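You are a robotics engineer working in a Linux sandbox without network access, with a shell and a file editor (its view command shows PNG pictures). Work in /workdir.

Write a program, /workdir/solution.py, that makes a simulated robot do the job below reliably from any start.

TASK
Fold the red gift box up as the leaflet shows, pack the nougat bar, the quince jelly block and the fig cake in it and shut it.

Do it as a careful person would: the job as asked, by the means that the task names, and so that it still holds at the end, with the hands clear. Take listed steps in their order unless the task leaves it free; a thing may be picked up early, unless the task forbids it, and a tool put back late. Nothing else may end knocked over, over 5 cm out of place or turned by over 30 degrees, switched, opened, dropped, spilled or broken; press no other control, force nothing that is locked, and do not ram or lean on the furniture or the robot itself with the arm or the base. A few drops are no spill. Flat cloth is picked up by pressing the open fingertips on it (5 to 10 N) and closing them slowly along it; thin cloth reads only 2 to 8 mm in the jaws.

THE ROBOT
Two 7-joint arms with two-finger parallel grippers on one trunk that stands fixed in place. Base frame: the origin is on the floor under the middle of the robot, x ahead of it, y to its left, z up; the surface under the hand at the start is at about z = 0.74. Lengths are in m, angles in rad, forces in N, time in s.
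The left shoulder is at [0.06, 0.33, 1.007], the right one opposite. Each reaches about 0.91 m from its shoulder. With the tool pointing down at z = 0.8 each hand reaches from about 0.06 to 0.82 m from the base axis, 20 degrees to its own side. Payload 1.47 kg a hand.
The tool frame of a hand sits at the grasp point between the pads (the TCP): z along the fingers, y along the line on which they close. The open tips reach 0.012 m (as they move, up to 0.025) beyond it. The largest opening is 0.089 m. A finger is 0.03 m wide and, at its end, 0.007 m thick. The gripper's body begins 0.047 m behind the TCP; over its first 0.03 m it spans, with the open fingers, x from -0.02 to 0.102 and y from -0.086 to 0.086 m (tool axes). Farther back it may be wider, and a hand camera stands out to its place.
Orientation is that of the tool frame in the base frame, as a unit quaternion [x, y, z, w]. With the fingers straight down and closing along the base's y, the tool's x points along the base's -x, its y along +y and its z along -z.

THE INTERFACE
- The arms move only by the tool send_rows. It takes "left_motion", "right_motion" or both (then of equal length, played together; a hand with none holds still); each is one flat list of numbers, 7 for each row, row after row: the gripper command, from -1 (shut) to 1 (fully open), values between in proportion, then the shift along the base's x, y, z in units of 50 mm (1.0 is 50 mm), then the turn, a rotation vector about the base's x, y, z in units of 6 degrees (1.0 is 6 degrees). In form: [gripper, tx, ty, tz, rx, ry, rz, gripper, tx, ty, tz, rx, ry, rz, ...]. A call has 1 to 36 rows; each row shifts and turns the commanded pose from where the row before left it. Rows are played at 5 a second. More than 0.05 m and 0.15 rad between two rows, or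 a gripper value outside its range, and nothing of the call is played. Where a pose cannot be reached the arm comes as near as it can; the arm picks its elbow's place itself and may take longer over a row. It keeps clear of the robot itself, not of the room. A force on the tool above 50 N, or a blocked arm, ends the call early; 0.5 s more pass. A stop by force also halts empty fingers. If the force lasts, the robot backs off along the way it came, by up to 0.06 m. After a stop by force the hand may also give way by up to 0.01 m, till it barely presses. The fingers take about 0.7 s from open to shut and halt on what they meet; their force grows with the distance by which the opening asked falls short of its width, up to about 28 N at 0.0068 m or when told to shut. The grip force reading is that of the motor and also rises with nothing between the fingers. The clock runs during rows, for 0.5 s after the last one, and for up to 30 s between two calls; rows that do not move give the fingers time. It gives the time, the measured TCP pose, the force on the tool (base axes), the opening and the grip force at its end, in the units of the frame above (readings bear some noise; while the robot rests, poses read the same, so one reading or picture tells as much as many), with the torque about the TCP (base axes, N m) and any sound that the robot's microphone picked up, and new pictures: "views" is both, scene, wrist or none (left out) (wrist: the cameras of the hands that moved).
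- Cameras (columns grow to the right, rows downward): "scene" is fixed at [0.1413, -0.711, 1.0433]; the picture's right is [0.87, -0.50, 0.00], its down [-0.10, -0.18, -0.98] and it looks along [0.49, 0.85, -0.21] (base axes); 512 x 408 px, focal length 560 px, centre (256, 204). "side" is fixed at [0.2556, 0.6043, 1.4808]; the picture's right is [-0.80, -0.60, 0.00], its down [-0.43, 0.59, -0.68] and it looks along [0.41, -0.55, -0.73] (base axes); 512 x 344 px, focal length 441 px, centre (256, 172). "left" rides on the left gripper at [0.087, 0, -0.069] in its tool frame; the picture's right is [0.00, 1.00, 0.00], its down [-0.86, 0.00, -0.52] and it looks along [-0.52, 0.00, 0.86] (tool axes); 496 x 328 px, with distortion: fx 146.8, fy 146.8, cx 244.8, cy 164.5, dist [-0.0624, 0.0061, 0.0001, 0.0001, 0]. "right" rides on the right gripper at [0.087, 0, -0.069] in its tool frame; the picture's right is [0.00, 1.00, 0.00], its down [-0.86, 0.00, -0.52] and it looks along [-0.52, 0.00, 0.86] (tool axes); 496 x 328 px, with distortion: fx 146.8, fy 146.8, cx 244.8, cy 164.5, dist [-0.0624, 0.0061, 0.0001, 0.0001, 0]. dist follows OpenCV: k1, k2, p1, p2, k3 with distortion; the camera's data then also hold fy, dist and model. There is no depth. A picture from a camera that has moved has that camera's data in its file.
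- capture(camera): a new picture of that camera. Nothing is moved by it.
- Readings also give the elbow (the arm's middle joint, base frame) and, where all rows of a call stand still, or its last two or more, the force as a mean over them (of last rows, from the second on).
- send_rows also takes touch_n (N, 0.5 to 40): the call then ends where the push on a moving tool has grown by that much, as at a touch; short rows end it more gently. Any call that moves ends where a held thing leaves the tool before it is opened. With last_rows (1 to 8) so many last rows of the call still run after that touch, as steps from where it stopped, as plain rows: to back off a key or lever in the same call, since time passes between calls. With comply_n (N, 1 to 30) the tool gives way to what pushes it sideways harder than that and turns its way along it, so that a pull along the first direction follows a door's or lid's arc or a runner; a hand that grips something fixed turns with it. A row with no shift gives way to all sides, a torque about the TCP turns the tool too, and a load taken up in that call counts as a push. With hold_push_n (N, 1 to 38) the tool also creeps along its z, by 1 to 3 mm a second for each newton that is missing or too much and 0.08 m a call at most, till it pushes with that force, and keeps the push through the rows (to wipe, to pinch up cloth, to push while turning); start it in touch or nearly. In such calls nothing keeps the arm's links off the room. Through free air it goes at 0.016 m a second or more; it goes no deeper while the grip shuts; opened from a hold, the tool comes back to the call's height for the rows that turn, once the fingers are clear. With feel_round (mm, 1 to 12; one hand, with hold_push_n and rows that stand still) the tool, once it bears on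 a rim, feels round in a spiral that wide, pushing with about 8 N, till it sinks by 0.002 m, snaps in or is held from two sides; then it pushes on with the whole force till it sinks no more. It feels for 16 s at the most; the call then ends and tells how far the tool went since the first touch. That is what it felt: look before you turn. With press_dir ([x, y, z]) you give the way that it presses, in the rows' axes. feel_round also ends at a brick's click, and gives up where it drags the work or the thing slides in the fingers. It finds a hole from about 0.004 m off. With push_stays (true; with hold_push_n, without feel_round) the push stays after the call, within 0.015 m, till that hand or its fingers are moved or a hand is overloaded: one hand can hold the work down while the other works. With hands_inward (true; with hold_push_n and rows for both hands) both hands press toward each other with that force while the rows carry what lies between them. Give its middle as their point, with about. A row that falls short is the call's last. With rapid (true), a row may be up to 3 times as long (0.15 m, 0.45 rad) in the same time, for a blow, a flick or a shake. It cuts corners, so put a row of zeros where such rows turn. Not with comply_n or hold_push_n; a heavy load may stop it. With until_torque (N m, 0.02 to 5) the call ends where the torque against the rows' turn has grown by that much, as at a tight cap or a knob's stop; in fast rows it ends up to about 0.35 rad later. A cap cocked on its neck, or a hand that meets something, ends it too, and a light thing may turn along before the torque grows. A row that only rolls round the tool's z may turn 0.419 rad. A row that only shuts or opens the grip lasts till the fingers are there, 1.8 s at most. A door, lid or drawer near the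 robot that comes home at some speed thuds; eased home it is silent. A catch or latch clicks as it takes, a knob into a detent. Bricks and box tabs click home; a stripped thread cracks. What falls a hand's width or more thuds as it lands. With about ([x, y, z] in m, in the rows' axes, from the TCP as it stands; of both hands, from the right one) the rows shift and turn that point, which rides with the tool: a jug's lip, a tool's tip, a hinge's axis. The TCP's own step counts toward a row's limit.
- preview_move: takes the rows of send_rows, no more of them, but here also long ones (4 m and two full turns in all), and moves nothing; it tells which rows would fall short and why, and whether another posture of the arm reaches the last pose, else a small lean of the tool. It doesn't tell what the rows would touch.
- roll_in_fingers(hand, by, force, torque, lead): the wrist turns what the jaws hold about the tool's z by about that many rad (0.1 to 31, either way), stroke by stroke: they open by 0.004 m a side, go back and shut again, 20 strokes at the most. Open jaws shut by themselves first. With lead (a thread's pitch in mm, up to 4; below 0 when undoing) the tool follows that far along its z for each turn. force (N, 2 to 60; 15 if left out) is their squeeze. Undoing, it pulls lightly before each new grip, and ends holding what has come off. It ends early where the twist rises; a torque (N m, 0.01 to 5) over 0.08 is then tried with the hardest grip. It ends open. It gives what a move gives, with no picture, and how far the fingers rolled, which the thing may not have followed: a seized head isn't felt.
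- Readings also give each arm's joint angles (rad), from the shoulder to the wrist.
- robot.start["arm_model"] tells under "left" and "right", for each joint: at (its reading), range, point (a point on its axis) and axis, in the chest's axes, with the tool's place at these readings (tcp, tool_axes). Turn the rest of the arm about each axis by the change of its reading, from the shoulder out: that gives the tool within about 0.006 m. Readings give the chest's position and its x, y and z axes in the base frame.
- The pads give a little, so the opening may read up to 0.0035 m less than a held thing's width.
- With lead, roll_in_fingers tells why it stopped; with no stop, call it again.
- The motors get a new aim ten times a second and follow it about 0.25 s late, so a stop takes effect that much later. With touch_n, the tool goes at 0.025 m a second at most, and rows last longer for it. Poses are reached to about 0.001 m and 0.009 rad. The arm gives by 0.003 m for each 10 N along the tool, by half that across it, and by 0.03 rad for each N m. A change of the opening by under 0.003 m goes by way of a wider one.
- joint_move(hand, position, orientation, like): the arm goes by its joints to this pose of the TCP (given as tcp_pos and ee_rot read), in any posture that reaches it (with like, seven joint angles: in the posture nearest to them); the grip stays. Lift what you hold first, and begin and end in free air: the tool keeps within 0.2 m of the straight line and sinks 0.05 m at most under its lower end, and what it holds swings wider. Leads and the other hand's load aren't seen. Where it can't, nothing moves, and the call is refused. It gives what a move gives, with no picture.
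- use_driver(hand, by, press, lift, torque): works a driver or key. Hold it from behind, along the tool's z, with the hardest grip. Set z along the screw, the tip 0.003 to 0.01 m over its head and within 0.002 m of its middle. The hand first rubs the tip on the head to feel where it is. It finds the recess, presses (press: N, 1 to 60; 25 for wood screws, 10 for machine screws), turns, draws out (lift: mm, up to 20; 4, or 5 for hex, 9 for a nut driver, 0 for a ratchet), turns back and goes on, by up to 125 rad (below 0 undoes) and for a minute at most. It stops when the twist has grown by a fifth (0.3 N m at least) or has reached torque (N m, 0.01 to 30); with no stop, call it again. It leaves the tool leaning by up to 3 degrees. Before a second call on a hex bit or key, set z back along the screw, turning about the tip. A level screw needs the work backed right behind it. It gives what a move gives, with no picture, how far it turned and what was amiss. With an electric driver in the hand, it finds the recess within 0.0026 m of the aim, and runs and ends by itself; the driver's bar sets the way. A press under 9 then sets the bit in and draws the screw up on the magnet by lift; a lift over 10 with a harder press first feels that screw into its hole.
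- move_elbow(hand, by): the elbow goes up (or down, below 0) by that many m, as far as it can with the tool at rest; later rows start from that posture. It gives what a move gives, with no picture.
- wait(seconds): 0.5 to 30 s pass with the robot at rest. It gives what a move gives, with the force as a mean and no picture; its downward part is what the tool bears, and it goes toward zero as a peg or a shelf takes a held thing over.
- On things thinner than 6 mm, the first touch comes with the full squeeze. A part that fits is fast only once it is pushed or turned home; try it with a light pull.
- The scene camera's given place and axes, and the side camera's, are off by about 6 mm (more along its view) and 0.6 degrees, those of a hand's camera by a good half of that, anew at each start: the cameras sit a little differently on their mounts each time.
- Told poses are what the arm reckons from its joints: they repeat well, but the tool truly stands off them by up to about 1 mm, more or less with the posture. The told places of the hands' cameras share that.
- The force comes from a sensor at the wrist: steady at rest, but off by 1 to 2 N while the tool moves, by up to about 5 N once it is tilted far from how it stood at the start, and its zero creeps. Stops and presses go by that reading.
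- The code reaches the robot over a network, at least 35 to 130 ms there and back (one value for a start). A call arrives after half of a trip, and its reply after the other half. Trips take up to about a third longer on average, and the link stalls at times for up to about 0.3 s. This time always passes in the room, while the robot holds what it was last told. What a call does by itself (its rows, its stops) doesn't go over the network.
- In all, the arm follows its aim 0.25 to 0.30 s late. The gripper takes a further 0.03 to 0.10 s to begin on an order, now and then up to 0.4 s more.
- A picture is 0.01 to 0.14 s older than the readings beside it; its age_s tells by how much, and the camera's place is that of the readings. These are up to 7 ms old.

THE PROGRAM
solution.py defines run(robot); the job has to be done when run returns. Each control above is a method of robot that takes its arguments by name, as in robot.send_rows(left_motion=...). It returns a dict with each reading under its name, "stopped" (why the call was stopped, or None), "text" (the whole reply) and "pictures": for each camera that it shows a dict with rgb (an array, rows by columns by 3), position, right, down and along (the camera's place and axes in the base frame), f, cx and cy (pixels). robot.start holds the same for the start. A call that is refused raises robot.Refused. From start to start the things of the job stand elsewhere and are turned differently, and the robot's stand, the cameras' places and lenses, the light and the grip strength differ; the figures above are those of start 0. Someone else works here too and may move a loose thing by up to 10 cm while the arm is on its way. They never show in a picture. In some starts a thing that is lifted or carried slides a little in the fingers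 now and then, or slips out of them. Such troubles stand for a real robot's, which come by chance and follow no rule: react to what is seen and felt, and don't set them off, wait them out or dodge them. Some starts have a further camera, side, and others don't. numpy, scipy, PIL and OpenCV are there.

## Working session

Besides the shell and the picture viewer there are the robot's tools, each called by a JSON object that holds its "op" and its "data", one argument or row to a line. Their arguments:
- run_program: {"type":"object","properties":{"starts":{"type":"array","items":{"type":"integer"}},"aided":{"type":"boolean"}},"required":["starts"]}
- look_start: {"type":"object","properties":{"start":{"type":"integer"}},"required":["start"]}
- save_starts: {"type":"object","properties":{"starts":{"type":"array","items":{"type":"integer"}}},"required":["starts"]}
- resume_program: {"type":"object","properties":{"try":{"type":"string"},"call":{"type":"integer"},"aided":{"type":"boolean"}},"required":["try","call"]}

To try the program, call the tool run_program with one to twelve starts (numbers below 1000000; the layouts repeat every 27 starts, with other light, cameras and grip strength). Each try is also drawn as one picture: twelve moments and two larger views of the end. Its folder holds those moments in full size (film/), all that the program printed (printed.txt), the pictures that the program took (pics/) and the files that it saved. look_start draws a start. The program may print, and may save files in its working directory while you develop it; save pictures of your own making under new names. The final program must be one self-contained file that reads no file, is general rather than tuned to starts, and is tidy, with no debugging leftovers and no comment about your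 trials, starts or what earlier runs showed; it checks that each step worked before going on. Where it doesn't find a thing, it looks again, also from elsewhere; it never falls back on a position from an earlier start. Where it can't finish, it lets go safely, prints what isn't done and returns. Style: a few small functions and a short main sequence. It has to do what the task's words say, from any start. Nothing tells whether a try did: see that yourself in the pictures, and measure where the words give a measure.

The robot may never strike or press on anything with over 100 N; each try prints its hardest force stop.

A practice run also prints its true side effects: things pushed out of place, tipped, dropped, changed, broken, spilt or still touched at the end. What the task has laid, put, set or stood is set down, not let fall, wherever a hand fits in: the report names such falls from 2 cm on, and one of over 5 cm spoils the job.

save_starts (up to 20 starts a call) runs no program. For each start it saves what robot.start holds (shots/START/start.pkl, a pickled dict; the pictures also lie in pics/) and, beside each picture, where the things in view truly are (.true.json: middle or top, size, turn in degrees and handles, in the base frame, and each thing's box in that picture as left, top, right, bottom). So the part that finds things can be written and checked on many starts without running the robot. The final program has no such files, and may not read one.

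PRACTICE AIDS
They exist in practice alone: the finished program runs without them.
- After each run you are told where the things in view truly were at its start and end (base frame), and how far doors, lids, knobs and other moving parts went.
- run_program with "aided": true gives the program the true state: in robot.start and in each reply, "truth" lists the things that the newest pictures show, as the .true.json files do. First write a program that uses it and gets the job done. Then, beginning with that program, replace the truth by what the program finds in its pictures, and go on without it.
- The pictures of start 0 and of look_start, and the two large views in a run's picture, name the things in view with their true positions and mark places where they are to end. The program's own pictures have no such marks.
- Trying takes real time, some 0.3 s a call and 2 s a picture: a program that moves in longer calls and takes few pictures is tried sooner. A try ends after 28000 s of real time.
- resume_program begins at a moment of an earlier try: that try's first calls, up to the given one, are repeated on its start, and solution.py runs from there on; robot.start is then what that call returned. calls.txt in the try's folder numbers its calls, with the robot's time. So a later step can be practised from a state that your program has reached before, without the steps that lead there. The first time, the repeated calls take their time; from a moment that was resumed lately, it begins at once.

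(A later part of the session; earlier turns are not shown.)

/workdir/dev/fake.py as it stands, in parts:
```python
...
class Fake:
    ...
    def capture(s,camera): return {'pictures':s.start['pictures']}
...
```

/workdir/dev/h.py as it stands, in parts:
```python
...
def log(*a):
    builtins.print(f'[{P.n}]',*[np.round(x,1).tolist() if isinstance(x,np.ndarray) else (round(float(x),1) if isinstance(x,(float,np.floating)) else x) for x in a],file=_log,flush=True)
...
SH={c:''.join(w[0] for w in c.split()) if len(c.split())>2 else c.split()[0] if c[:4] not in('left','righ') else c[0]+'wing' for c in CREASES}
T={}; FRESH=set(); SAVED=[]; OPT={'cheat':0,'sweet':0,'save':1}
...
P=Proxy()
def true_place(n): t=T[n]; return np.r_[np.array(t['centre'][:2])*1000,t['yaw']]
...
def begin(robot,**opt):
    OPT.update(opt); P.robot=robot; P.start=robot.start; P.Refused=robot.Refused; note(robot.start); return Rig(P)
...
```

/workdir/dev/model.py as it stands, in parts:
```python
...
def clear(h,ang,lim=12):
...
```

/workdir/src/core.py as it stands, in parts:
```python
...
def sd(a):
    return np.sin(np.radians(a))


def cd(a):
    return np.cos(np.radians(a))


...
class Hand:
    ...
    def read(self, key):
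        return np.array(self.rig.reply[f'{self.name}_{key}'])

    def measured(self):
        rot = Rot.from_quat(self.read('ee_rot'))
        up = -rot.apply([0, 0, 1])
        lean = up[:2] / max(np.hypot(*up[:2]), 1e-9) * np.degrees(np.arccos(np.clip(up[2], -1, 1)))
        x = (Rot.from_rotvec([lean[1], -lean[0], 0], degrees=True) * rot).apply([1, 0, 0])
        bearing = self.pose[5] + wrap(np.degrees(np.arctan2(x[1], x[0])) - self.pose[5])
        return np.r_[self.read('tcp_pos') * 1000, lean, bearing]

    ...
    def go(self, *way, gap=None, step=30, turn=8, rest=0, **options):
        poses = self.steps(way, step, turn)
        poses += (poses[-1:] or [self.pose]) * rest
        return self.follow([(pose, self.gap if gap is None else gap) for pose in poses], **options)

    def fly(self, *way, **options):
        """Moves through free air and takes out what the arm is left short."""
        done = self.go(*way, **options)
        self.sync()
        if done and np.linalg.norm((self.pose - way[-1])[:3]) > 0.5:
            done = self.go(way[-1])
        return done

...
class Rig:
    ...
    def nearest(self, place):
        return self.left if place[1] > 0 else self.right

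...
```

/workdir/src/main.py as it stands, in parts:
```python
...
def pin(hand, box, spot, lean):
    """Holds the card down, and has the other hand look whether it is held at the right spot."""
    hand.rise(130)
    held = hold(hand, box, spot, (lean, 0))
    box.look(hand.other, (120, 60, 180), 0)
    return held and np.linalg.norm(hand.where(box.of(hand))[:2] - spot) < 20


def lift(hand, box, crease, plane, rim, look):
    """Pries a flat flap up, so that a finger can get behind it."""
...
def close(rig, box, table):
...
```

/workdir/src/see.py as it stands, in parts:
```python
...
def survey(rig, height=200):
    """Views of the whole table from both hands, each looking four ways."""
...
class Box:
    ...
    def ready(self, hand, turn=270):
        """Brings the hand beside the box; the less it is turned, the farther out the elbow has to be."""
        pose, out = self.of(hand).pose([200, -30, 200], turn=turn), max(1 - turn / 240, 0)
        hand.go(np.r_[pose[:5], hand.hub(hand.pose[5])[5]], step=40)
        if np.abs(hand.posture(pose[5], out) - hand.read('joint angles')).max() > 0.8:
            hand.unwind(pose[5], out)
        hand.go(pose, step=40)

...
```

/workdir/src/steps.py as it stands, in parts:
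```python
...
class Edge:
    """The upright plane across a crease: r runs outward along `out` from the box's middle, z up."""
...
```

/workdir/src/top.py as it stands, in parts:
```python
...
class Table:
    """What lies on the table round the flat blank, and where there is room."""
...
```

```bash
cd /workdir; for d in runs/055*; do echo "#### $d"; cut -c1-230 $d/log.txt; done
```

```text
#### runs/055_start27
[14] survey [572.0, 85.0, -66.0] [0.7, -0.1, 0.4] [2.0, -0.0, -0.0] [-0.0, -1.0, 0.0] [-0.0, 0.0, 4.0]
[14] == make_room 17.2
[14] front 402.0 [472.0, 84.9, -90.0]
[20] spot qui [456.0, -127.0, -152.0] [0.2, -1.5, 0.2]
[23] spot qui [456.0, -127.0, -152.0] [0.0, -2.0, 0.2]
[42] lr [572, 85, -66] err [0.5, 0.2, 0.3] 0.92 
[45] felt -1.3 -1.1
[49] lr [475, 85, -89] err [0.4, -0.1, 0.3] 0.97 
[49] == fold_long_walls 83.4
[63] l [475, 86, -89] err [0.9, -0.5, 0.4] 0.98 
[76] l [474, 86, -88] err [1.4, -0.7, 0.1] 0.98 tuck=15 
[89] l [477, 86, -89] err [0.2, -0.4, -0.1] 0.98 front=21 
[107] l [475, 84, -90] err [0.8, -0.4, 0.4] 0.85 front=86 rfe=-9(0) lfe=-10(0) 
[121] l [474, 84, -89] err [0.3, -1.1, -0.4] 0.84 front=79(81) back=87 lid=24(8) rfe=-9(0) lfe=0 
[122] == fold_sides 263.8
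[130] r [473, 81, -89] err [0.3, -0.6, -0.5] 0.69 lid=24(8) rfe=-9(0) lfe=-10(0) 
[137] l [458, 93, -91] err [1.3, -0.9, 0.8] 0.74 front=87 back=82(89) lid=23(13) rfe=-9(0) lfe=-10(0) 
[148] pinch 11.8 0.6 [-0.4, -2.0, -2.2]
[153] l [461, 93, -91] err [-0.3, 1.8, -0.2] 0.73 back=82(88) lid=23(12) tuck=19 rfe=-9(0) lfe=98(93) 
[160] pinch 12.5 0.6 [-1.2, -1.5, -2.1]
[165] l [461, 94, -91] err [-0.1, 1.4, 0.1] 0.78 back=87(94) lid=21(10) rfe=-9(0) lbe=93 
[175] l [459, 95, -91] err [0.2, -0.9, -0.6] 0.64 back=91 lid=21(10) rfe=-9(0) 
[183] r [457, 81, -89] err [4.4, -1.2, -1.3] 0.76 back=81(86) lid=22(16) rfe=-9(0) 
[194] pinch 11.8 1.0 [0.0, -1.3, -0.2]
[199] r [460, 81, -89] err [1.0, -1.8, 0.1] 0.67 rfe=96(93) 
[206] pinch 12.5 0.9 [0.0, -1.4, -0.5]
[211] r [461, 80, -89] err [-1.1, -1.1, 0.7] 0.87 back=87 tuck=17(23) rbe=93 
[228] r [461, 81, -89] err [-1.5, -3.4, 0.7] 0.77 back=87(92) lid=21(15) tuck=17(23) riw=25 
[250] pinched [74.9, 9.6, 109.4] tab [39.3, 54.0] F/B 86.9 67.7 ears 87.2 91.1 pad [67.7, 8.6, 25.3] g 42.2 12.4 F [-3.9, 4.0, 15.7] box [459.0, 92.0, 741.0] -90.0 0
[253] press8 [78.9, 8.2, 112.6] tab [36.5, 49.0] F/B 86.8 67.8 ears 90.9 91.1 pad [67.5, 8.7, 26.1] g 38.0 11.0 F [4.7, -0.8, 22.1] box [459.0, 92.0, 741.0] -89.0 0
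[256] press11 [76.0, 9.5, 109.9] tab [38.4, 52.8] F/B 86.8 67.8 ears 87.3 91.1 pad [70.8, 9.3, 26.2] g 38.0 12.5 F [-5.0, 7.3, 23.4] box [459.0, 92.0, 741.0] -90.0 0
[259] press5 [74.8, 10.8, 108.3] tab [39.2, 54.0] F/B 86.8 67.8 ears 87.2 91.1 pad [71.2, 7.9, 26.5] g 38.4 13.0 F [-9.6, 11.3, 22.7] box [459.0, 90.0, 742.0] -90.0 0
[262] press14 [75.0, 9.6, 109.5] tab [39.2, 53.8] F/B 86.9 67.8 ears 87.2 91.1 pad [71.6, 8.0, 26.7] g 38.4 13.1 F [-10.6, 12.6, 21.9] box [458.0, 89.0, 742.0] -91.0 0
[263] STOP stopped in row 3 (right hand): the force on the tool passed its limit at 56 N (the readings are from after the [-1.6, 0.8, 0.5] [-1.6, -2.7, 6.8]
[264] STOP stopped in row 2 (right hand): the held thing left the tool; the commanded pose is now the measured one [-0.6, -0.5, -0.9] [-0.2, -0.7, 1.7]
[267] pinched [82.2, 6.2, 118.5] tab [35.9, 42.3] F/B 86.6 68.1 ears 88.2 89.8 pad [69.6, 8.8, 28.6] g 32.3 12.1 F [-1.9, 1.5, 27.0] box [457.0, 90.0, 742.0] -90.0 0
[270] press8 [84.9, 4.9, 124.0] tab [36.6, 36.1] F/B 86.7 68.1 ears 88.6 89.8 pad [67.8, 9.6, 28.8] g 31.9 10.2 F [3.1, -1.9, 22.2] box [457.0, 91.0, 742.0] -90.0 0
[273] press11 [79.2, 9.0, 112.6] tab [36.5, 47.9] F/B 86.7 68.1 ears 87.8 89.8 pad [73.5, 9.0, 28.6] g 31.5 11.0 F [-1.9, 2.5, 21.7] box [457.0, 90.0, 742.0] -90.0 0
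[276] press5 [75.7, 10.2, 109.2] tab [38.6, 53.0] F/B 86.6 68.1 ears 87.3 89.8 pad [77.7, 8.9, 28.1] g 31.2 10.7 F [-0.1, 3.2, 22.6] box [457.0, 90.0, 742.0] -90.0 0
[277] STOP stopped in row 3 (right hand): the force on the tool passed its limit at 55 N (the readings are from after the [-0.5, -0.1, -0.7] [-0.4, -1.3, 3.6]
[279] press14 [80.2, 7.4, 114.9] tab [36.2, 46.4] F/B 86.7 68.3 ears 88.1 89.8 pad [74.6, 9.5, 30.1] g 30.0 14.0 F [3.4, -3.4, 21.1] box [457.0, 91.0, 742.0] -90.0 0
[280] STOP stopped in row 3 (right hand): the force on the tool passed its limit at 53 N (the readings are from after the [-1.5, 0.7, -1.2] [-0.1, -0.8, 3.2]
[283] pinched [82.7, 7.2, 118.3] tab [35.8, 41.1] F/B 86.6 68.4 ears 88.3 89.8 pad [70.1, 8.5, 29.3] g 31.5 11.9 F [0.8, 0.4, 31.4] box [457.0, 91.0, 742.0] -89.0 0
[286] press8 [85.4, 4.8, 125.4] tab [37.1, 34.5] F/B 86.7 68.4 ears 88.7 89.8 pad [67.5, 9.2, 29.2] g 30.8 9.4 F [2.0, -1.7, 21.6] box [457.0, 91.0, 742.0] -89.0 0
[289] press11 [77.1, 10.0, 110.1] tab [37.6, 51.1] F/B 86.6 68.4 ears 87.5 89.8 pad [77.2, 8.4, 28.3] g 30.4 9.7 F [-0.4, 2.5, 22.8] box [457.0, 91.0, 742.0] -89.0 1
[290] STOP stopped in row 3 (right hand): the force on the tool passed its limit at 54 N (the readings are from after the [-0.8, -0.3, -0.9] [-0.1, -1.2, 3.2]
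[292] press5 [81.0, 7.1, 116.0] tab [35.9, 44.9] F/B 86.7 68.6 ears 88.1 89.8 pad [73.9, 9.1, 30.0] g 30.0 13.7 F [4.2, -2.8, 21.4] box [457.0, 92.0, 742.0] -89.0 0
[293] STOP stopped in row 3 (right hand): the force on the tool passed its limit at 52 N (the readings are from after the [-0.9, 0.1, -0.9] [-0.8, -1.5, 3.5]
[295] press14 [84.6, 6.4, 120.1] tab [35.2, 38.6] F/B 86.6 68.6 ears 88.6 89.8 pad [69.2, 9.8, 30.2] g 30.4 14.3 F [3.1, -3.6, 22.4] box [457.0, 92.0, 742.0] -89.0 1
[296] STOP stopped in row 3 (right hand): the force on the tool passed its limit at 54 N (the readings are from after the [-0.4, -1.2, -0.9] [-0.9, -0.8, 4.4]
[298] STOP stopped in row 6 (right hand): the held thing left the tool; the commanded pose is now the measured one [-0.6, 0.0, -1.0] [0.4, -0.7, 0.6]
[306] pinched [92.4, 4.0, 116.2] tab [26.9, 37.4] F/B 84.9 75.5 ears 126.2 123.6 pad [39.4, 6.4, 45.6] g 44.1 26.3 F [-22.7, 2.5, 38.2] box [458.0, 85.0, 742.0] -89.0 0
[309] press8 [89.8, -0.5, 126.0] tab [32.2, 35.0] F/B 85.5 72.8 ears 99.2 104.6 pad [44.0, 7.3, 44.1] g 41.4 24.9 F [-15.9, -1.3, 26.1] box [457.0, 81.0, 742.0] -90.0 0
[310] STOP stopped in row 3 (right hand): the held thing left the tool; the commanded pose is now the measured one [0.7, -3.1, -0.7] [-0.5, 2.1, 0.1]
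[310] HEARD click
[313] press11 [90.1, 91.5, 88.9] tab [76.9, 1.5] F/B 86.2 71.3 ears 89.5 89.6 pad [74.9, 6.4, 8.9] g 11.0 0.7 F [1.0, -3.1, 21.8] box [458.0, 83.0, 742.0] -91.0 1
[325] r [461, 80, -91] err [-0.6, 0.9, -0.5] 0.69 front=91 lid=13 tuck=17(23) rfe=89(93) rbe=89(93) rwing=30(-0) row=90 rwt=80(90) riw=99(90) 
[333] l [458, 85, -91] err [0.6, -1.5, 0.4] 0.63 front=87 back=71(86) lid=21(13) tuck=23 rwing=30(-0) rwt=80(90) riw=99(90) 
[348] l [459, 85, -91] err [1.4, 0.9, 0.4] 0.74 back=71(85) lid=21(14) rwing=30(-0) rwt=80(90) riw=99(90) liw=26 
[368] STOP stopped in row 7 (left hand): the held thing left the tool; the commanded pose is now the measured one [0.3, -1.2, -0.7] [-0.4, -1.1, 15.8]
[371] pinched [90.0, 71.4, 108.7] tab [76.9, 3.8] F/B 86.4 71.2 ears 89.4 89.4 pad [75.4, 1.9, 13.7] g 9.1 28.4 F [1.2, -3.1, -0.6] box [461.0, 86.0, 741.0] -91.0 0
[373] HEARD click
[374] press8 [90.2, 80.6, 99.8] tab [77.0, 2.7] F/B 86.3 71.2 ears 89.7 89.8 pad [75.0, 2.8, 12.3] g 9.5 19.9 F [5.9, -6.0, 21.3] box [461.0, 86.0, 741.0] -91.0 0
[386] l [456, 85, -93] err [0.1, -1.5, 0.9] 0.68 back=85 lid=21(13) tuck=17(23) rfe=93 rbe=93 rwing=30(-0) rwt=80(90) riw=90 lfe=89(92) lbe=90(93) low=90 lwt=82(90) liw=98(90) 
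[386] == pack_sweets 807.5
[386] pack nougat bar right 2.5 0
[392] spot nou [510.0, -229.0, 87.0] [1.5, 0.8, -0.2]
[394] spot nou [510.0, -229.0, 87.0] [0.5, -0.8, -0.2]
[404] r [456, 85, -93] err [82.4, 30.2, -37.9] 0.76 lid=21(13) tuck=17(23) rfe=89(93) rbe=89(93) rwing=30(-0) rwt=80(90) riw=99(90) lfe=92 lbe=93 lwt=82(90) liw=90 
[405] LIMIT r [0.9, 0.8, -0.1, 1.3, 0.1, 1.0, 3.0]
[406] laid [-1.6, -16.4, 45.3] [0.1, -0.6, -0.8]
[409] r [467, 67, -60] err [46.9, 76.7, -106.5] 0.13 back=72(81) lid=17(11) tuck=23 rbe=93 rwing=-0 rwt=80(90) riw=90 lfe=89(92) lbe=90(93) lwt=82(90) liw=98(90) tilt 72
[409] spot nou [516.0, 126.0, -125.0] None
[427] pack nougat bar left 75.5 20
[431] NOTE left hand out of reach, approached as far as the arm can: row 11 (row 11: the arm is stretched; short by 0.011 m and 0.0 rad)
[432] NOTE left hand out of reach, approached as far as the arm can: row 1 (row 1: the arm is stretched; short by 0.022 m and 0.017 rad)
[433] spot nou [516.0, 126.0, -125.0] [166.0, 462.0, -55.0]
[437] NOTE left hand out of reach, approached as far as the arm can: row 1 (row 1: the arm is stretched; short by 0.014 m and 0.087 rad)
[437] pack nougat bar left 22.8 -12
[443] spot nou [516.0, 126.0, -125.0] [172.2, 459.8, -52.5]
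[445] STOP stopped in row 2 (left hand): the force on the tool passed its limit at 62 N (the readings are from after the  [-1.0, -1.3, 5.9] [-0.1, -0.4, -0.9]
[446] spot nou [516.0, 126.0, -125.0] [170.5, 461.0, -53.2]
[447] STOP stopped in row 3 (left hand): the force on the tool passed its limit at 50 N (the readings are from after the  [-0.7, 0.1, 1.0] [-0.1, -0.4, -0.6]
[451] pack nougat bar left 22.8 -12
[456] spot nou [516.0, 126.0, -125.0] [170.8, 459.8, -53.2]
[458] STOP stopped in row 2 (left hand): the force on the tool passed its limit at 62 N (the readings are from after the  [-0.4, -0.4, 5.4] [0.1, -0.7, -1.0]
[459] spot nou [516.0, 126.0, -125.0] [170.5, 461.2, -53.2]
[460] STOP stopped in row 3 (left hand): the force on the tool passed its limit at 50 N (the readings are from after the  [-0.1, -1.7, -1.1] [-0.4, -0.7, -0.8]
[463] STOP stopped in row 2 (left hand): the held thing left the tool; the commanded pose is now the measured one [0.2, 0.3, -0.2] [0.1, -0.2, -0.4]
[465] pack nougat bar left 22.8 -12
[471] spot nou [516.0, 126.0, -125.0] [171.2, 459.8, -54.0]
[473] STOP stopped in row 2 (left hand): the force on the tool passed its limit at 61 N (the readings are from after the  [0.7, -0.1, 2.1] [-0.1, -0.2, -0.3]
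[474] spot nou [516.0, 126.0, -125.0] [170.8, 462.2, -52.5]
[475] STOP stopped in row 3 (left hand): the force on the tool passed its limit at 50 N (the readings are from after the  [-3.6, -10.1, -3.6] [0.5, -0.6, -1.0]
[479] pack nougat bar left 22.8 -12
[485] spot nou [516.0, 126.0, -125.0] [170.8, 459.8, -54.2]
[487] STOP stopped in row 2 (left hand): the force on the tool passed its limit at 61 N (the readings are from after the  [-0.3, -0.5, 5.3] [-0.7, -0.5, -0.8]
[488] spot nou [516.0, 126.0, -125.0] [171.2, 458.8, -52.5]
[489] STOP stopped in row 3 (left hand): the force on the tool passed its limit at 56 N (the readings are from after the  [-5.1, -5.6, 4.4] [-0.6, -0.6, -0.4]
[493] pack nougat bar left 22.8 -12
[499] spot nou [516.0, 126.0, -125.0] [171.2, 459.8, -53.2]
[501] STOP stopped in row 2 (left hand): the force on the tool passed its limit at 63 N (the readings are from after the  [-1.3, -1.8, 5.8] [0.6, -0.7, 0.4]
[502] spot nou [516.0, 126.0, -125.0] [170.5, 462.2, -53.2]
[503] STOP stopped in row 3 (left hand): the force on the tool passed its limit at 51 N (the readings are from after the  [-0.5, -1.6, 5.4] [-0.1, -0.6, -0.6]
[506] STOP stopped in row 2 (left hand): the held thing left the tool; the commanded pose is now the measured one [-0.3, 3.9, 6.7] [-0.2, -0.7, -0.5]
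[508] Traceback (most recent call last):
  File "/workdir/dev/h.py", line 100, in play
    checkpoint(rig,box,table); log('==',stage.__name__,rig.reply['t']); stage(rig,box,table)
                                                                        ~~~~~^^^^^^^^^^^^^^^
  File "/workdir/src/main.py", line 137, in pack_sweets
    insist(f'packing the {name}', lambda: pack(rig, box, table, name), 7)
    ~~~~~~^^^^^^^^^^^^^^^^^^^^^^^^^^^^^^^^^^^^^^^^^^^^^^^^^^^^^^^^^^^^^^^
  File "/workdir/src/core.py", line 24, in insist
    raise Unfinished(what)
core.Unfinished: packing the nougat bar

#### runs/055_start28
[14] survey [476.0, 35.0, 149.0] [0.7, 0.1, -0.6] [1.0, 0.0, 0.0] [-1.0, -0.0, -1.0] [1.0, -1.0, -2.0]
[14] == make_room 16.8
[14] front 354.0 [470.0, 70.0, -90.0]
[19] spot nou [412.0, -255.0, 139.0] [0.2, -1.5, 0.2]
[22] spot nou [412.0, -255.0, 139.0] [0.5, -1.8, -0.5]
[40] spot qui [594.0, -206.0, 20.0] [-0.2, -1.0, 0.2]
[42] spot qui [594.0, -206.0, 20.0] [-0.5, -0.5, -1.2]
[61] lr [476, 35, -211] err [0.5, -0.3, -0.6] 0.88 
[64] felt -1.0 -1.1
[68] lr [496, 35, -180] err [0.2, -0.1, -0.4] 0.97 
[75] lr [496, 35, -180] err [-0.4, -1.7, -0.5] 0.71 
[78] felt -1.1 -1.1
[83] lr [469, 68, -90] err [1.1, -0.5, -0.4] 0.96 
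[83] == fold_long_walls 130.4
[97] l [470, 69, -90] err [0.9, 0.8, -0.5] 0.97 
[110] l [469, 69, -89] err [1.1, 0.3, -0.7] 0.96 tuck=19 
[123] l [471, 69, -91] err [0.9, 0.1, 0.1] 0.98 front=21 
[142] l [471, 68, -91] err [0.7, 0.9, -0.6] 0.87 front=87 rfe=-10(0) lfe=-11(0) 
[156] l [470, 68, -91] err [1.3, 0.3, 0.2] 0.69 back=86 rfe=-10(0) rbe=-8(-0) lfe=0 
[157] == fold_sides 306.2
[165] r [469, 67, -91] err [1.0, -0.8, -0.3] 0.71 front=90 rfe=-10(0) rbe=-8(-0) lfe=-11(0) 
[173] l [456, 70, -91] err [-0.1, 0.5, -0.1] 0.72 front=87 rfe=-10(0) rbe=-8(-0) lfe=-11(0) 
[184] pinch 12.6 1.0 [1.4, 1.3, -0.5]
[189] l [458, 71, -91] err [0.4, -0.9, 0.1] 0.78 rfe=-10(0) rbe=-8(-0) lfe=96(93) 
[196] pinch 11.8 0.8 [1.5, 1.1, -0.4]
[201] l [458, 72, -91] err [0.9, -1.7, 0.2] 0.86 rfe=-10(0) rbe=-8(-0) lbe=93 
[211] l [458, 72, -91] err [-0.2, -1.3, -0.2] 0.85 rfe=-10(0) rbe=-0 
[219] r [456, 71, -89] err [2.1, -0.7, -0.9] 0.72 rfe=-10(0) 
[230] pinch 11.8 0.0 [1.0, -0.6, 0.3]
[235] r [458, 71, -89] err [0.1, 0.2, -0.3] 0.74 rfe=95 
[242] pinch 11.8 1.1 [1.1, -1.1, 0.1]
[247] r [458, 71, -89] err [1.4, -0.8, -0.5] 0.85 rbe=93 
[264] r [459, 73, -89] err [1.2, -0.3, -0.1] 0.88 riw=20 
[286] pinched [90.2, 69.7, 110.4] tab [77.0, 4.0] F/B 87.1 85.3 ears 89.7 89.7 pad [76.0, 2.8, 13.1] g 9.6 21.2 F [4.0, -0.7, -0.1] box [460.0, 72.0, 742.0] -89.0 1
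[288] HEARD click
[289] press8 [90.4, 90.4, 89.0] tab [75.8, 1.6] F/B 86.4 85.1 ears 90.0 90.0 pad [74.9, 3.5, 9.3] g 10.0 5.5 F [10.1, -5.1, 22.1] box [460.0, 72.0, 741.0] -89.0 0
[301] r [458, 72, -89] err [0.9, 0.6, -0.4] 0.91 front=90 rfe=89(93) rbe=89(93) row=90 rwt=90 riw=89 
[308] l [456, 69, -90] err [0.2, -0.1, -0.9] 0.94 front=87 
[323] l [458, 69, -91] err [-0.1, -2.4, -0.1] 0.96 liw=17 
[345] pinched [90.1, 68.9, 111.1] tab [76.9, 4.1] F/B 87.3 85.0 ears 89.6 89.6 pad [75.5, 2.1, 12.9] g 9.2 23.5 F [6.2, 0.3, 0.4] box [460.0, 69.0, 742.0] -91.0 1
[347] HEARD click
[348] press8 [90.4, 80.2, 99.4] tab [76.1, 2.8] F/B 86.5 85.0 ears 91.1 90.8 pad [74.4, 2.8, 9.6] g 9.6 5.0 F [11.2, -4.9, 21.7] box [460.0, 69.0, 741.0] -91.0 0
[360] l [459, 69, -91] err [0.6, -1.7, -0.2] 0.91 rfe=93 rbe=93 lfe=89(92) lbe=89(93) low=90 lwt=82(90) liw=97(90) 
[360] == pack_sweets 729.8
[360] pack nougat bar right 2.5 0
[366] spot nou [471.0, -270.0, -180.0] [0.0, 0.0, -0.8]
[369] spot nou [471.0, -270.0, -180.0] [0.8, -0.5, 0.0]
[379] r [459, 69, -91] err [65.2, 35.1, -30.3] 0.69 rfe=89(93) rbe=89(93) lfe=92 lbe=93 lwt=82(90) liw=90 
[380] LIMIT r [0.6, 0.7, 0.3, 1.5, -0.2, 1.0, 3.0]
[381] laid [-1.2, -16.6, 51.2] [-0.3, -0.4, -0.5]
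[384] r [479, 74, -92] err [162.4, 34.7, -71.7] 0.05 back=82(87) rfe=93 rbe=93 lfe=89(92) lbe=89(93) lwt=82(90) liw=97(90) 
[384] spot nou [507.0, 113.0, 71.0] None
[402] pack nougat bar left 12.0 0
[408] spot nou [507.0, 113.0, 71.0] [127.2, 423.0, -71.0]
[410] STOP stopped in row 2 (left hand): the force on the tool passed its limit at 66 N (the readings are from after the  [1.3, 1.0, 1.8] [-0.7, 0.0, 0.5]
[411] spot nou [507.0, 113.0, 71.0] [126.0, 423.0, -70.2]
[412] STOP stopped in row 3 (left hand): the force on the tool passed its limit at 50 N (the readings are from after the  [-0.3, 0.6, 0.0] [-0.5, -0.5, 0.0]
[416] NOTE left hand out of reach, approached as far as the arm can: row 4 (row 4: the arm is stretched; short by 0.018 m and 0.017 rad)
[416] pack nougat bar left 11.2 0
[422] spot nou [507.0, 113.0, 71.0] [128.0, 424.0, -70.2]
[424] STOP stopped in row 1 (left hand): the force on the tool passed its limit at 56 N (the readings are from after the  [-0.1, -1.5, 4.6] [-0.5, 0.0, 0.5]
[425] spot nou [507.0, 113.0, 71.0] [125.0, 545.8, 17.5]
[428] NOTE left hand out of reach, approached as far as the arm can: row 5 (row 5: the arm is stretched; short by 0.017 m and 0.0 rad)
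[428] pack nougat bar left 19.0 12
[434] spot nou [507.0, 113.0, 71.0] [133.5, 422.5, -71.0]
[437] STOP stopped in row 3 (left hand): the force on the tool passed its limit at 50 N (the readings are from after the  [-0.2, 7.6, 1.6] [-0.2, 0.0, 0.1]
[437] NOTE left hand out of reach, approached as far as the arm can: row 3 (row 3: the arm is stretched; short by 0.025 m and 0.052 rad)
[437] pack nougat bar left 10.9 0
[443] spot nou [507.0, 113.0, 71.0] [128.2, 424.0, -70.2]
[445] STOP stopped in row 1 (left hand): the force on the tool passed its limit at 58 N (the readings are from after the  [1.3, -0.9, 3.6] [-0.5, 0.3, -0.4]
[446] spot nou [507.0, 113.0, 71.0] [126.2, 422.8, -69.2]
[451] NOTE left hand out of reach, approached as far as the arm can: row 5 (row 5: the arm is stretched; short by 0.019 m and 0.0 rad)
[451] pack nougat bar left 11.2 0
[456] spot nou [507.0, 113.0, 71.0] [277.8, 378.5, 14.8]
[459] NOTE left hand out of reach, approached as far as the arm can: row 4 (row 4: the arm is stretched; short by 0.017 m and 0.0 rad)
[459] pack nougat bar left 63.0 20
[463] NOTE left hand out of reach, approached as far as the arm can: row 11 (row 11: the arm is stretched; short by 0.02 m and 0.017 rad)
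[464] NOTE left hand out of reach, approached as far as the arm can: row 1 (row 1: the arm is stretched; short by 0.02 m and 0.017 rad)
[465] spot nou [507.0, 113.0, 71.0] [126.2, 423.8, -70.2]
[469] NOTE left hand out of reach, approached as far as the arm can: row 1 (row 1: the arm is stretched; short by 0.02 m and 0.087 rad)
[469] Traceback (most recent call last):
  File "/workdir/dev/h.py", line 100, in play
    checkpoint(rig,box,table); log('==',stage.__name__,rig.reply['t']); stage(rig,box,table)
                                                                        ~~~~~^^^^^^^^^^^^^^^
  File "/workdir/src/main.py", line 137, in pack_sweets
    insist(f'packing the {name}', lambda: pack(rig, box, table, name), 7)
    ~~~~~~^^^^^^^^^^^^^^^^^^^^^^^^^^^^^^^^^^^^^^^^^^^^^^^^^^^^^^^^^^^^^^^
  File "/workdir/src/core.py", line 24, in insist
    raise Unfinished(what)
core.Unfinished: packing the nougat bar

#### runs/055_start29
[14] survey [569.0, -12.0, -90.0] [0.0, 1.1, -0.1] [0.0, 2.0, 0.0] [0.0, 2.0, -0.0] [0.0, 2.0, -0.0]
[14] == make_room 18.5
[14] front 400.0 [470.0, -70.0, -90.0]
[20] spot nou [437.0, -216.0, 90.0] [0.0, -0.5, -0.8]
[22] spot nou [449.0, -275.0, 89.0] [-0.8, 3.5, 0.2]
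[30] spot nou [454.0, -301.0, 89.0] [1.8, 1.5, -0.5]
[38] spot nou [454.0, -301.0, 89.0] [1.5, 0.2, 0.2]
[41] spot nou [454.0, -301.0, 89.0] [1.2, 1.0, 0.2]
[60] lr [569, -12, -90] err [-0.0, 1.0, -0.3] 0.83 
[63] felt -1.2 -1.0
[67] lr [470, -67, -90] err [0.7, 0.9, -0.2] 0.97 
[67] == fold_long_walls 101.1
[81] r [471, -69, -90] err [0.3, 1.2, 0.1] 0.98 
[94] r [470, -68, -91] err [0.0, 0.2, 0.3] 0.98 tuck=17 
[107] r [473, -68, -90] err [-0.5, 0.1, 0.5] 0.96 front=23 
[124] r [471, -67, -89] err [0.6, 1.1, -0.3] 0.87 front=86 rfe=-10(0) lfe=-9(0) 
[138] r [472, -66, -89] err [-2.6, -0.6, 0.8] 0.51 front=69(76) back=55(82) lid=92(6) tuck=-18(15) rfe=0 rwing=-13(0) lfe=-9(0) lwing=-13(0) 
[139] == fold_sides 280.9
[147] l [471, -65, -89] err [0.0, 1.6, 0.1] 0.52 front=72 back=82 lid=6 tuck=-18(15) rfe=-10(0) rwing=-13(0) lfe=-9(0) lwing=-13(0) 
[155] l [498, -107, -89] err [13.0, -0.5, 4.1] 0.46 lid=92(6) tuck=-14(15) rfe=-10(0) rwing=-13(0) lfe=-5(0) lwing=-13(0) 
[157] l [498, -107, -89] err [4.6, 2.8, 1.0] 0.50 lid=6 tuck=-14(15) rfe=-10(0) rwing=-13(0) lwing=-13(0) 
[164] l [492, -112, -84] err [0.3, 2.4, -0.4] 0.60 tuck=-41(15) rfe=-10(0) rwing=-13(0) lwing=-13(0) 
[171] r [456, -77, -89] err [1.2, 0.0, -0.5] 0.52 front=87(89) back=49(86) lid=91(9) tuck=-42(15) rfe=-10(0) rwing=0 lwing=-13(0) 
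[181] pinch 12.4 0.8 [0.1, -0.1, -0.7]
[186] r [458, -77, -89] err [-3.6, -2.0, 1.7] 0.43 back=49(87) lid=91(9) tuck=-42(20) rfe=94 rwing=-13(0) lwing=-13(0) 
[193] pinch 11.5 0.1 [-2.2, -0.8, -0.7]
[198] r [458, -76, -89] err [0.5, -2.4, 0.6] 0.46 back=43(84) lid=79(8) tuck=20 rbe=93 rwing=-13(0) lwing=-13(0) 
[208] r [458, -76, -89] err [0.4, 0.0, 0.4] 0.72 front=90 back=85 lid=9 tuck=-42(20) rbe=98(93) rwing=-13(0) lwing=-13(0) 
[216] l [456, -70, -91] err [0.4, 1.4, -0.1] 0.63 back=44(85) lid=79(9) tuck=-42(20) rbe=98(93) rwing=-13(0) lwing=0 
[227] pinch 12.1 0.3 [0.9, 1.5, 0.7]
[232] l [458, -69, -91] err [1.2, 4.9, 0.2] 0.48 front=87(89) back=44(83) lid=79(9) tuck=19 rbe=98(93) rwing=-13(0) lfe=96(93) lwing=-13(0) 
[239] pinch 12.4 0.1 [-0.3, 1.5, 0.1]
[244] l [460, -71, -91] err [0.7, 4.2, -0.3] 0.49 back=45(84) lid=79(11) rwing=-13(0) lwing=-13(0) 
[251] pinch 12.1 0.0 [-0.1, 1.3, 0.3]
[256] l [461, -71, -92] err [1.0, 2.9, 0.3] 0.40 back=37(83) lid=80(11) rwing=0 lwing=-13(0) 
[263] pinch 11.5 0.0 [-0.1, 1.2, 0.6]
[268] l [461, -71, -92] err [1.2, 4.0, 0.5] 0.36 back=34(82) lid=80(10) lbe=93 lwing=-13(0) 
[285] l [461, -72, -92] err [0.4, 1.8, -0.0] 0.58 back=34(82) lid=80(10) tuck=-42(17) rwing=-13(0) lwing=0 liw=21 
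[306] pinched [90.0, 70.4, 109.7] tab [77.0, 3.9] F/B 86.6 34.2 ears 89.4 -1.4 pad [76.2, 4.7, 13.3] g 9.3 28.0 F [0.8, -0.8, 0.4] box [461.0, -71.0, 742.0] -91.0 0
[308] HEARD click
[309] press8 [90.3, 83.2, 97.2] tab [76.9, 2.4] F/B 86.2 34.2 ears 89.8 -1.4 pad [75.8, 4.8, 11.3] g 9.6 15.7 F [7.4, -2.7, 22.0] box [461.0, -71.0, 741.0] -92.0 0
[321] l [459, -71, -92] err [-1.1, 0.4, 0.4] 0.74 front=91 back=81 lid=10 tuck=-42(17) rbe=93 rwing=-13(0) lfe=89(93) lwing=-13(0) low=90 lwt=88 liw=91 
[329] r [455, -70, -89] err [1.2, 0.2, -0.8] 0.60 front=88 back=34(81) lid=80(10) tuck=-42(17) rwing=0 lbe=-1(93) lwing=-13(0) 
[343] r [457, -69, -89] err [0.6, 0.4, -0.5] 0.64 back=34(82) lid=80(10) tuck=-42(17) riw=21 lbe=-1(93) lwing=-13(0) 
[362] STOP stopped in row 7 (right hand): the held thing left the tool; the commanded pose is now the measured one [-1.5, 1.9, 16.0] [-0.2, -2.2, -1.3]
[364] HEARD click
[365] pinched [90.3, 80.0, 100.4] tab [77.0, 2.8] F/B 87.0 34.2 ears 89.8 89.9 pad [75.7, 3.0, 13.6] g 9.6 28.6 F [6.0, 0.6, 0.3] box [458.0, -70.0, 742.0] -89.0 0
[377] r [455, -70, -88] err [0.3, 1.6, -0.7] 0.67 front=91 back=82 lid=10 tuck=-42(17) rfe=89(93) rbe=90(93) rwing=-13(0) row=90 rwt=80(90) riw=99(90) lbe=93 lwing=-13(0) 
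[377] == pack_sweets 806.7
[377] pack nougat bar right 2.5 0
[383] spot nou [610.0, -303.0, 0.0] [-0.5, 0.8, -0.8]
[386] spot nou [610.0, -303.0, 0.0] [1.5, 0.0, -0.8]
[396] r [455, -70, -88] err [84.3, 36.7, 31.7] 0.25 front=87(91) lid=80(10) tuck=-42(17) rwing=-13(0) rwt=80(90) riw=99(90) lfe=93 lwing=-13(0) 
[398] laid [1.3, -16.7, 20.5] [0.2, 0.3, -0.6]
[401] r [464, -67, -87] err [60.0, -13.1, 71.2] 0.04 lid=75(10) tuck=-42(17) rbe=93 rwing=0 rwt=80(90) riw=99(90) lfe=89(93) lwing=0 tilt 34
[401] spot nou [534.0, -39.0, -70.0] [-0.1, -4.0, -1.3]
[403] NOTE right hand out of reach, approached as far as the arm can: row 9 (row 9: the arm is stretched; short by 0.006 m and 0.0 rad)
[403] pack quince jelly block right 45.4 16
[409] spot qui [728.0, -229.0, 119.0] [1.0, 0.5, 1.2]
[412] spot qui [728.0, -229.0, 119.0] [0.2, 0.5, 1.0]
[426] pack quince jelly block right 6.0 16
[432] spot qui [727.0, -154.0, 144.0] [-0.7, 1.2, -0.5]
[435] spot qui [727.0, -154.0, 144.0] [-1.0, 0.7, 2.0]
[445] LIMIT r [-0.6, 1.5, 1.5, 1.4, -1.5, 1.2, -3.1]
[445] NOTE right hand out of reach, approached as far as the arm can: row 12 (row 12: joint 7 at its end (1 is at the shoulder); short by 0.0 m and 0.07 rad)
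[446] r [464, -67, -87] err [14.1, 96.2, 90.3] 0.53 lid=75(10) tuck=-42(17) rfe=93 rbe=90(93) rwing=-13(0) rwt=80(90) riw=90 tilt 34
[447] NOTE right hand out of reach, approached as far as the arm can: row 2 (row 2: joint 7 at its end (1 is at the shoulder); short by 0.009 m and 0.035 rad)
[452] laid [59.6, -6.7, 16.1] [0.9, 0.0, 1.9]
[454] NOTE right hand out of reach, approached as far as the arm can: row 1 (row 1: joint 7 at its end (1 is at the shoulder); short by 0.007 m and 0.0 rad)
[455] r [399, -64, -63] err [14.3, -21.9, 96.2] 0.13 front=90 back=34(82) lid=98(10) tuck=-43(17) rwing=-12(0) rwt=90 riw=99(90) lfe=93 lbe=0(93) lwing=-13(0) 
[455] spot qui [539.0, 26.0, 171.0] None
[456] NOTE right hand out of reach, approached as far as the arm can: row 1 (row 1: joint 7 at its end (1 is at the shoulder); short by 0.013 m and 0.0 rad)
[457] NOTE right hand out of reach, approached as far as the arm can: row 1 (row 1: joint 7 at its end (1 is at the shoulder); short by 0.027 m and 0.07 rad)
[459] NOTE right hand out of reach, approached as far as the arm can: row 1 (row 1: joint 7 at its end (1 is at the shoulder); short by 0.015 m and 0.0 rad)
[473] pack quince jelly block left 83.8 16
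[479] spot qui [549.0, 22.0, 179.0] None
[483] HEARD thud, thud
[484] NOTE left hand out of reach, approached as far as the arm can: row 4 (row 4: the arm would meet the other arm; short by 0.004 m and 0.0 rad)
[499] pack quince jelly block left 77.8 16
[505] spot qui [549.0, 22.0, 179.0] None
[510] NOTE left hand out of reach, approached as far as the arm can: row 4 (row 4: the arm would meet the other arm; short by 0.003 m and 0.0 rad)
[525] pack quince jelly block left 79.2 16
[531] spot qui [549.0, 22.0, 179.0] None
[536] NOTE left hand out of reach, approached as far as the arm can: row 4 (row 4: the arm would meet the other arm; short by 0.004 m and 0.0 rad)
[551] pack quince jelly block left 81.0 16
[557] spot qui [549.0, 22.0, 179.0] None
[562] NOTE left hand out of reach, approached as far as the arm can: row 4 (row 4: the arm would meet the other arm; short by 0.004 m and 0.0 rad)
[577] pack quince jelly block left 87.6 16
[583] spot qui [549.0, 22.0, 179.0] None
[587] Traceback (most recent call last):
  File "/workdir/dev/h.py", line 100, in play
    checkpoint(rig,box,table); log('==',stage.__name__,rig.reply['t']); stage(rig,box,table)
                                                                        ~~~~~^^^^^^^^^^^^^^^
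  File "/workdir/src/main.py", line 137, in pack_sweets
    insist(f'packing the {name}', lambda: pack(rig, box, table, name), 7)
    ~~~~~~^^^^^^^^^^^^^^^^^^^^^^^^^^^^^^^^^^^^^^^^^^^^^^^^^^^^^^^^^^^^^^^
  File "/workdir/src/core.py", line 24, in insist
    raise Unfinished(what)
core.Unfinished: packing the quince jelly block

#### runs/055_start31
[14] survey [561.0, -11.0, 18.0] [0.2, 0.4, 0.4] [0.0, 0.0, -0.0] [0.0, 1.0, 0.0] [-0.0, 2.0, -1.0]
[14] == make_room 17.1
[14] front 352.0 [470.0, -70.0, -90.0]
[20] spot nou [637.0, -190.0, 103.0] [0.5, 0.8, -0.5]
[23] spot nou [637.0, -190.0, 103.0] [0.8, 1.8, -0.5]
[40] spot qui [732.0, -157.0, 157.0] [0.5, 0.0, 0.5]
[43] spot qui [732.0, -157.0, 157.0] [1.5, 0.0, 1.2]
[62] lr [561, -11, 18] err [0.8, 0.6, 0.5] 0.90 
[65] felt -1.2 -1.2
[69] lr [493, -10, 1] err [1.4, -0.2, -0.4] 0.94 
[76] lr [493, -10, 1] err [0.6, -0.1, -0.4] 0.90 
[79] felt -1.0 -1.2
[84] lr [468, -68, -90] err [1.1, 0.6, 0.3] 0.92 
[84] == fold_long_walls 144.5
[98] r [469, -69, -90] err [0.3, 0.6, 0.5] 0.91 
[111] r [468, -69, -90] err [0.7, 0.4, 0.0] 0.94 tuck=18 
[124] r [471, -69, -89] err [0.2, 0.6, 0.1] 0.88 front=21(19) 
[142] r [469, -67, -88] err [0.6, 0.4, -0.5] 0.81 front=87(84) rfe=-12(0) lfe=-12(0) 
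[155] r [470, -67, -88] err [-1.0, -1.1, 0.5] 0.53 front=70(75) back=55(88) lid=93(8) tuck=-17(17) rfe=0 rwing=-17(0) lfe=-12(0) lwing=-17(-0) 
[156] == fold_sides 320.6
[164] l [469, -66, -88] err [0.5, 1.1, -0.1] 0.51 front=73 back=90 lid=9 tuck=-17(17) rfe=-12(0) rwing=-17(0) lfe=-12(0) lwing=-17(-0) 
[171] l [478, -72, -87] err [-0.2, 1.3, 0.1] 0.53 tuck=-16(17) rfe=-12(0) rwing=-18(0) lfe=-12(0) lwing=-18(-0) 
[178] l [488, -76, -85] err [0.6, 0.6, -0.3] 0.53 tuck=-16(17) rfe=-11(0) rwing=-18(0) lfe=-11(0) lwing=-18(-0) 
[184] Traceback (most recent call last):
  File "/workdir/dev/h.py", line 100, in play
    checkpoint(rig,box,table); log('==',stage.__name__,rig.reply['t']); stage(rig,box,table)
                                                                        ~~~~~^^^^^^^^^^^^^^^
  File "/workdir/src/main.py", line 120, in fold_sides
    clamp_by(hand.other, box, table)
    ~~~~~~~~^^^^^^^^^^^^^^^^^^^^^^^^
  File "/workdir/src/main.py", line 90, in clamp_by
    insist('holding the box by its front wall', clamped)
    ~~~~~~^^^^^^^^^^^^^^^^^^^^^^^^^^^^^^^^^^^^^^^^^^^^^^
  File "/workdir/src/core.py", line 24, in insist
    raise Unfinished(what)
core.Unfinished: holding the box by its front wall
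```

```bash
cd /workdir; grep -h "back=" runs/051*/log.txt runs/050*/log.txt | grep -v "F/B" | awk 'NR<=40' | cut -c1-140 | grep -E "^\[(9|10|11|12|13)[0-9]?\]"; sed -n '143,156p' runs/055_start31/calls.txt; diff <(sed -n '/^def hold/,/^PINCH/p' dev/bak/src051/steps.py) <(sed -n '/^def hold/,/^PINCH/p' src/steps.py); sed -n '/^def pin/,/^def clamp_by/p' dev/bak/src051/main.py; ls runs/055_start31/film runs/055_start27/film
```

```text
[106] l [473, 85, -89] err [-0.9, -0.5, -0.3] 0.80 back=87(84) rbe=-10(-0) 
[127] l [451, 67, -85] err [-6.5, 2.8, -2.5] 0.38 front=87 back=55(86) lid=89(8) tuck=12 rfe=-10(0) 
[129] l [451, 67, -85] err [-0.9, 1.9, -0.5] 0.46 back=55(87) lid=89(8) rfe=-10(0) 
[133] r [451, 67, -85] err [2.1, -1.2, -0.8] 0.64 back=90 lid=89(9) rfe=-10(0) 
[115] r [477, -70, -87] err [1.2, -1.4, -0.6] 0.75 back=86 rfe=-0 lbe=-7(-0) 
[104] l [483, 81, -88] err [-0.1, 0.1, -0.5] 0.72 front=81 back=87 lid=6(10) rbe=-9(0) 
143 262.2 s send_rows
144 270.0 s send_rows
145 273.6 s send_rows
146 275.2 s send_rows
147 277.8 s send_rows
148 281.2 s send_rows
149 284.2 s send_rows
150 304.8 s wait
151 308.6 s send_rows
152 313.8 s send_rows
153 315.5 s send_rows
154 318.1 s send_rows
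155 318.2 s capture
156 320.6 s send_rows
21c21
<     hand.fly(edge.pose(end + 7, 150), edge.pose(end + 7, 5), gap=edge.gap)
---
>     hand.fly(edge.pose(end + 7, 120), edge.pose(end + 7, 5), gap=edge.gap)
80c80
<     hand.fly(edge.pose(262, 200), edge.pose(262, 3))
---
>     hand.fly(edge.pose(262, 90), edge.pose(262, 3))
def pin(hand, box, spot, lean):
    def pinned():
        hand.rise(130)
        held = hold(hand, box, spot, (lean, 0))
        box.look(hand.other, (120, 60, 180), 0)
        return held and np.linalg.norm(hand.where(box.of(hand))[:2] - spot) < 20

    insist('holding the box down', pinned)


def lift(hand, box, crease, plane, rim, look):
    """Pries a flat flap up, so that a finger can get behind it."""
    def lifted():
        pry(plane(), *rim)
        hand.rise(110)
        box.expect(crease, 15, 8)
        box.look(hand, *look)
        return box[crease] > 9

    insist(f'lifting the {crease}', lifted, 4)


def fold_long_walls(rig, box, table):
    hand = rig.nearest(table.work_place)
    holder = hand.other

    def front_stands():
        fold_front(Edge(hand, box, FRONT, 35))
        box.expect('front wall', 82)
        pin(holder, box, (122, 0), 47)
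        return box['front wall'] > 70

    def back_stands():
        fold_back(Edge(hand, box, BACK, 10), box['tuck'])
        box.expect('back wall', 86)
        box.expect('lid', 8, 4, False)
        box.look(hand, (180, 20, 250))
        return box['back wall'] > 72

    holder.go(box.of(holder).pose([150, -20, 170], (10, 0), 0))
    pin(holder, box, (10, 30), 38)
    lift(hand, box, 'tuck', lambda: Edge(hand, box, BACK, 20), (255, 56, 52), ((110, 130, 160), 0))
    lift(hand, box, 'front wall', lambda: Edge(hand, box, FRONT, 32), (108.7, 62, 50, 11), ((110, -20, 160), 0))
    insist('folding the front wall up', front_stands)
    insist('folding the back wall up', back_stands)
    holder.rise(150)


def clamp_by(hand, box, table):
runs/055_start27/film:
00_0s.png
01_44s.png
02_81s.png
03_105s.png
04_148s.png
05_228s.png
06_327s.png
07_460s.png
08_640s.png
09_749s.png
10_885s.png
11_992s.png

runs/055_start31/film:
00_0s.png
01_27s.png
02_44s.png
03_67s.png
04_84s.png
05_105s.png
06_128s.png
07_156s.png
08_185s.png
09_250s.png
10_322s.png
11_373s.png
```

View /workdir/runs/055_start31/film.png

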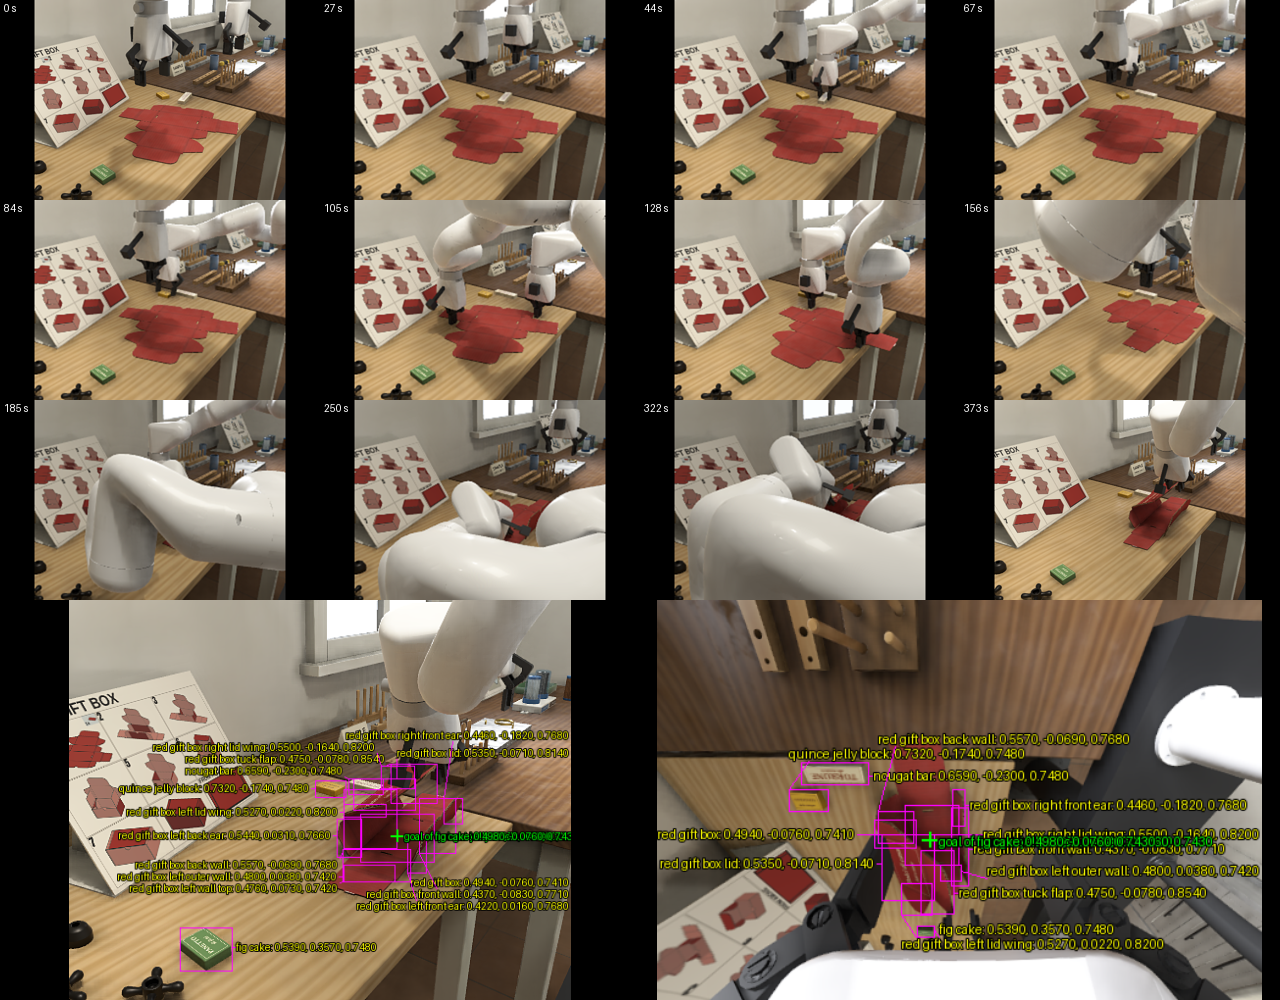

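```bash
cd /workdir; cat > solution.py <<'EOF'
import sys; sys.path.insert(0,'/workdir/dev')
from h import *
import h
def run(robot):
    rig=begin(robot)
    views=survey(rig); box=Box(rig,views); table=Table(views,box.place)
    log(os.getcwd())
    try: os.makedirs('/tmp/var',exist_ok=True)
    except Exception as e: log(e)
    V=0
    for V in range(9):
        try: os.close(os.open(f'/tmp/var/{V}',os.O_CREAT|os.O_EXCL)); break
        except FileExistsError: pass
    log('variant',V)
    hand=rig.nearest(box.place); holder=hand.other
    box.ready(hand); box.ready(holder,0); pin(holder,box,(10,30),38)
    lift(hand, box, 'tuck', lambda: Edge(hand, box, BACK, 20), (255, 56, 52), ((110, 130, 160), 0))
    box.ready(hand); pin(holder,box,(122,0),47)
    edge=Edge(hand,box,BACK,10); tuck=box['tuck']
    tip = np.array([152.5 + 56 * cd(tuck) + 1.5 * sd(tuck), 1.5 + 56 * sd(tuck) - 1.5 * cd(tuck)])
    radius, first = np.hypot(*tip), np.degrees(np.arctan2(tip[1], tip[0]))
    def pose(a):
        if V==0:
            r = radius - np.interp(a, [first, first + 15, first + 40], [0, 4, 11]); under = np.interp(a, [first, 50, 90], [tip[1] - 3, 7, 17])
        else:
            c=[0,3,1.5,4.5][V%4]
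            r = radius - np.interp(a, [first, first+1, 25, 55, 75, 90], [c-2, c, c-.5, c-2, 5, 11]); under = np.interp(a, [60, 90], [tip[1] - 3, 17])
        return edge.pose(HALF_Y + r * cd(a), r * sd(a) - under)
    hand.fly(edge.pose(262, 90), edge.pose(262, 3))
    for A in [first,first+1],[8,12],[16,20],[25,30],[35,40,45],[50,55,60],[65,70,75],[80,85,90],range(95,135,5):
        hand.go(*map(pose,A),step=15); FRESH.clear(); P.capture(camera='scene'); P.capture(camera=hand.name)
        log(A[-1],*[f"{SH[c]}={T[c]['now']:.0f}" for c in ('back wall','lid','tuck') if c in FRESH],hand.read('wrist_force'),np.round(true_place('red gift box')),(hand.measured()-hand.pose)[:3])
EOF
rm -rf /tmp/var
```

```text
(no output)
```

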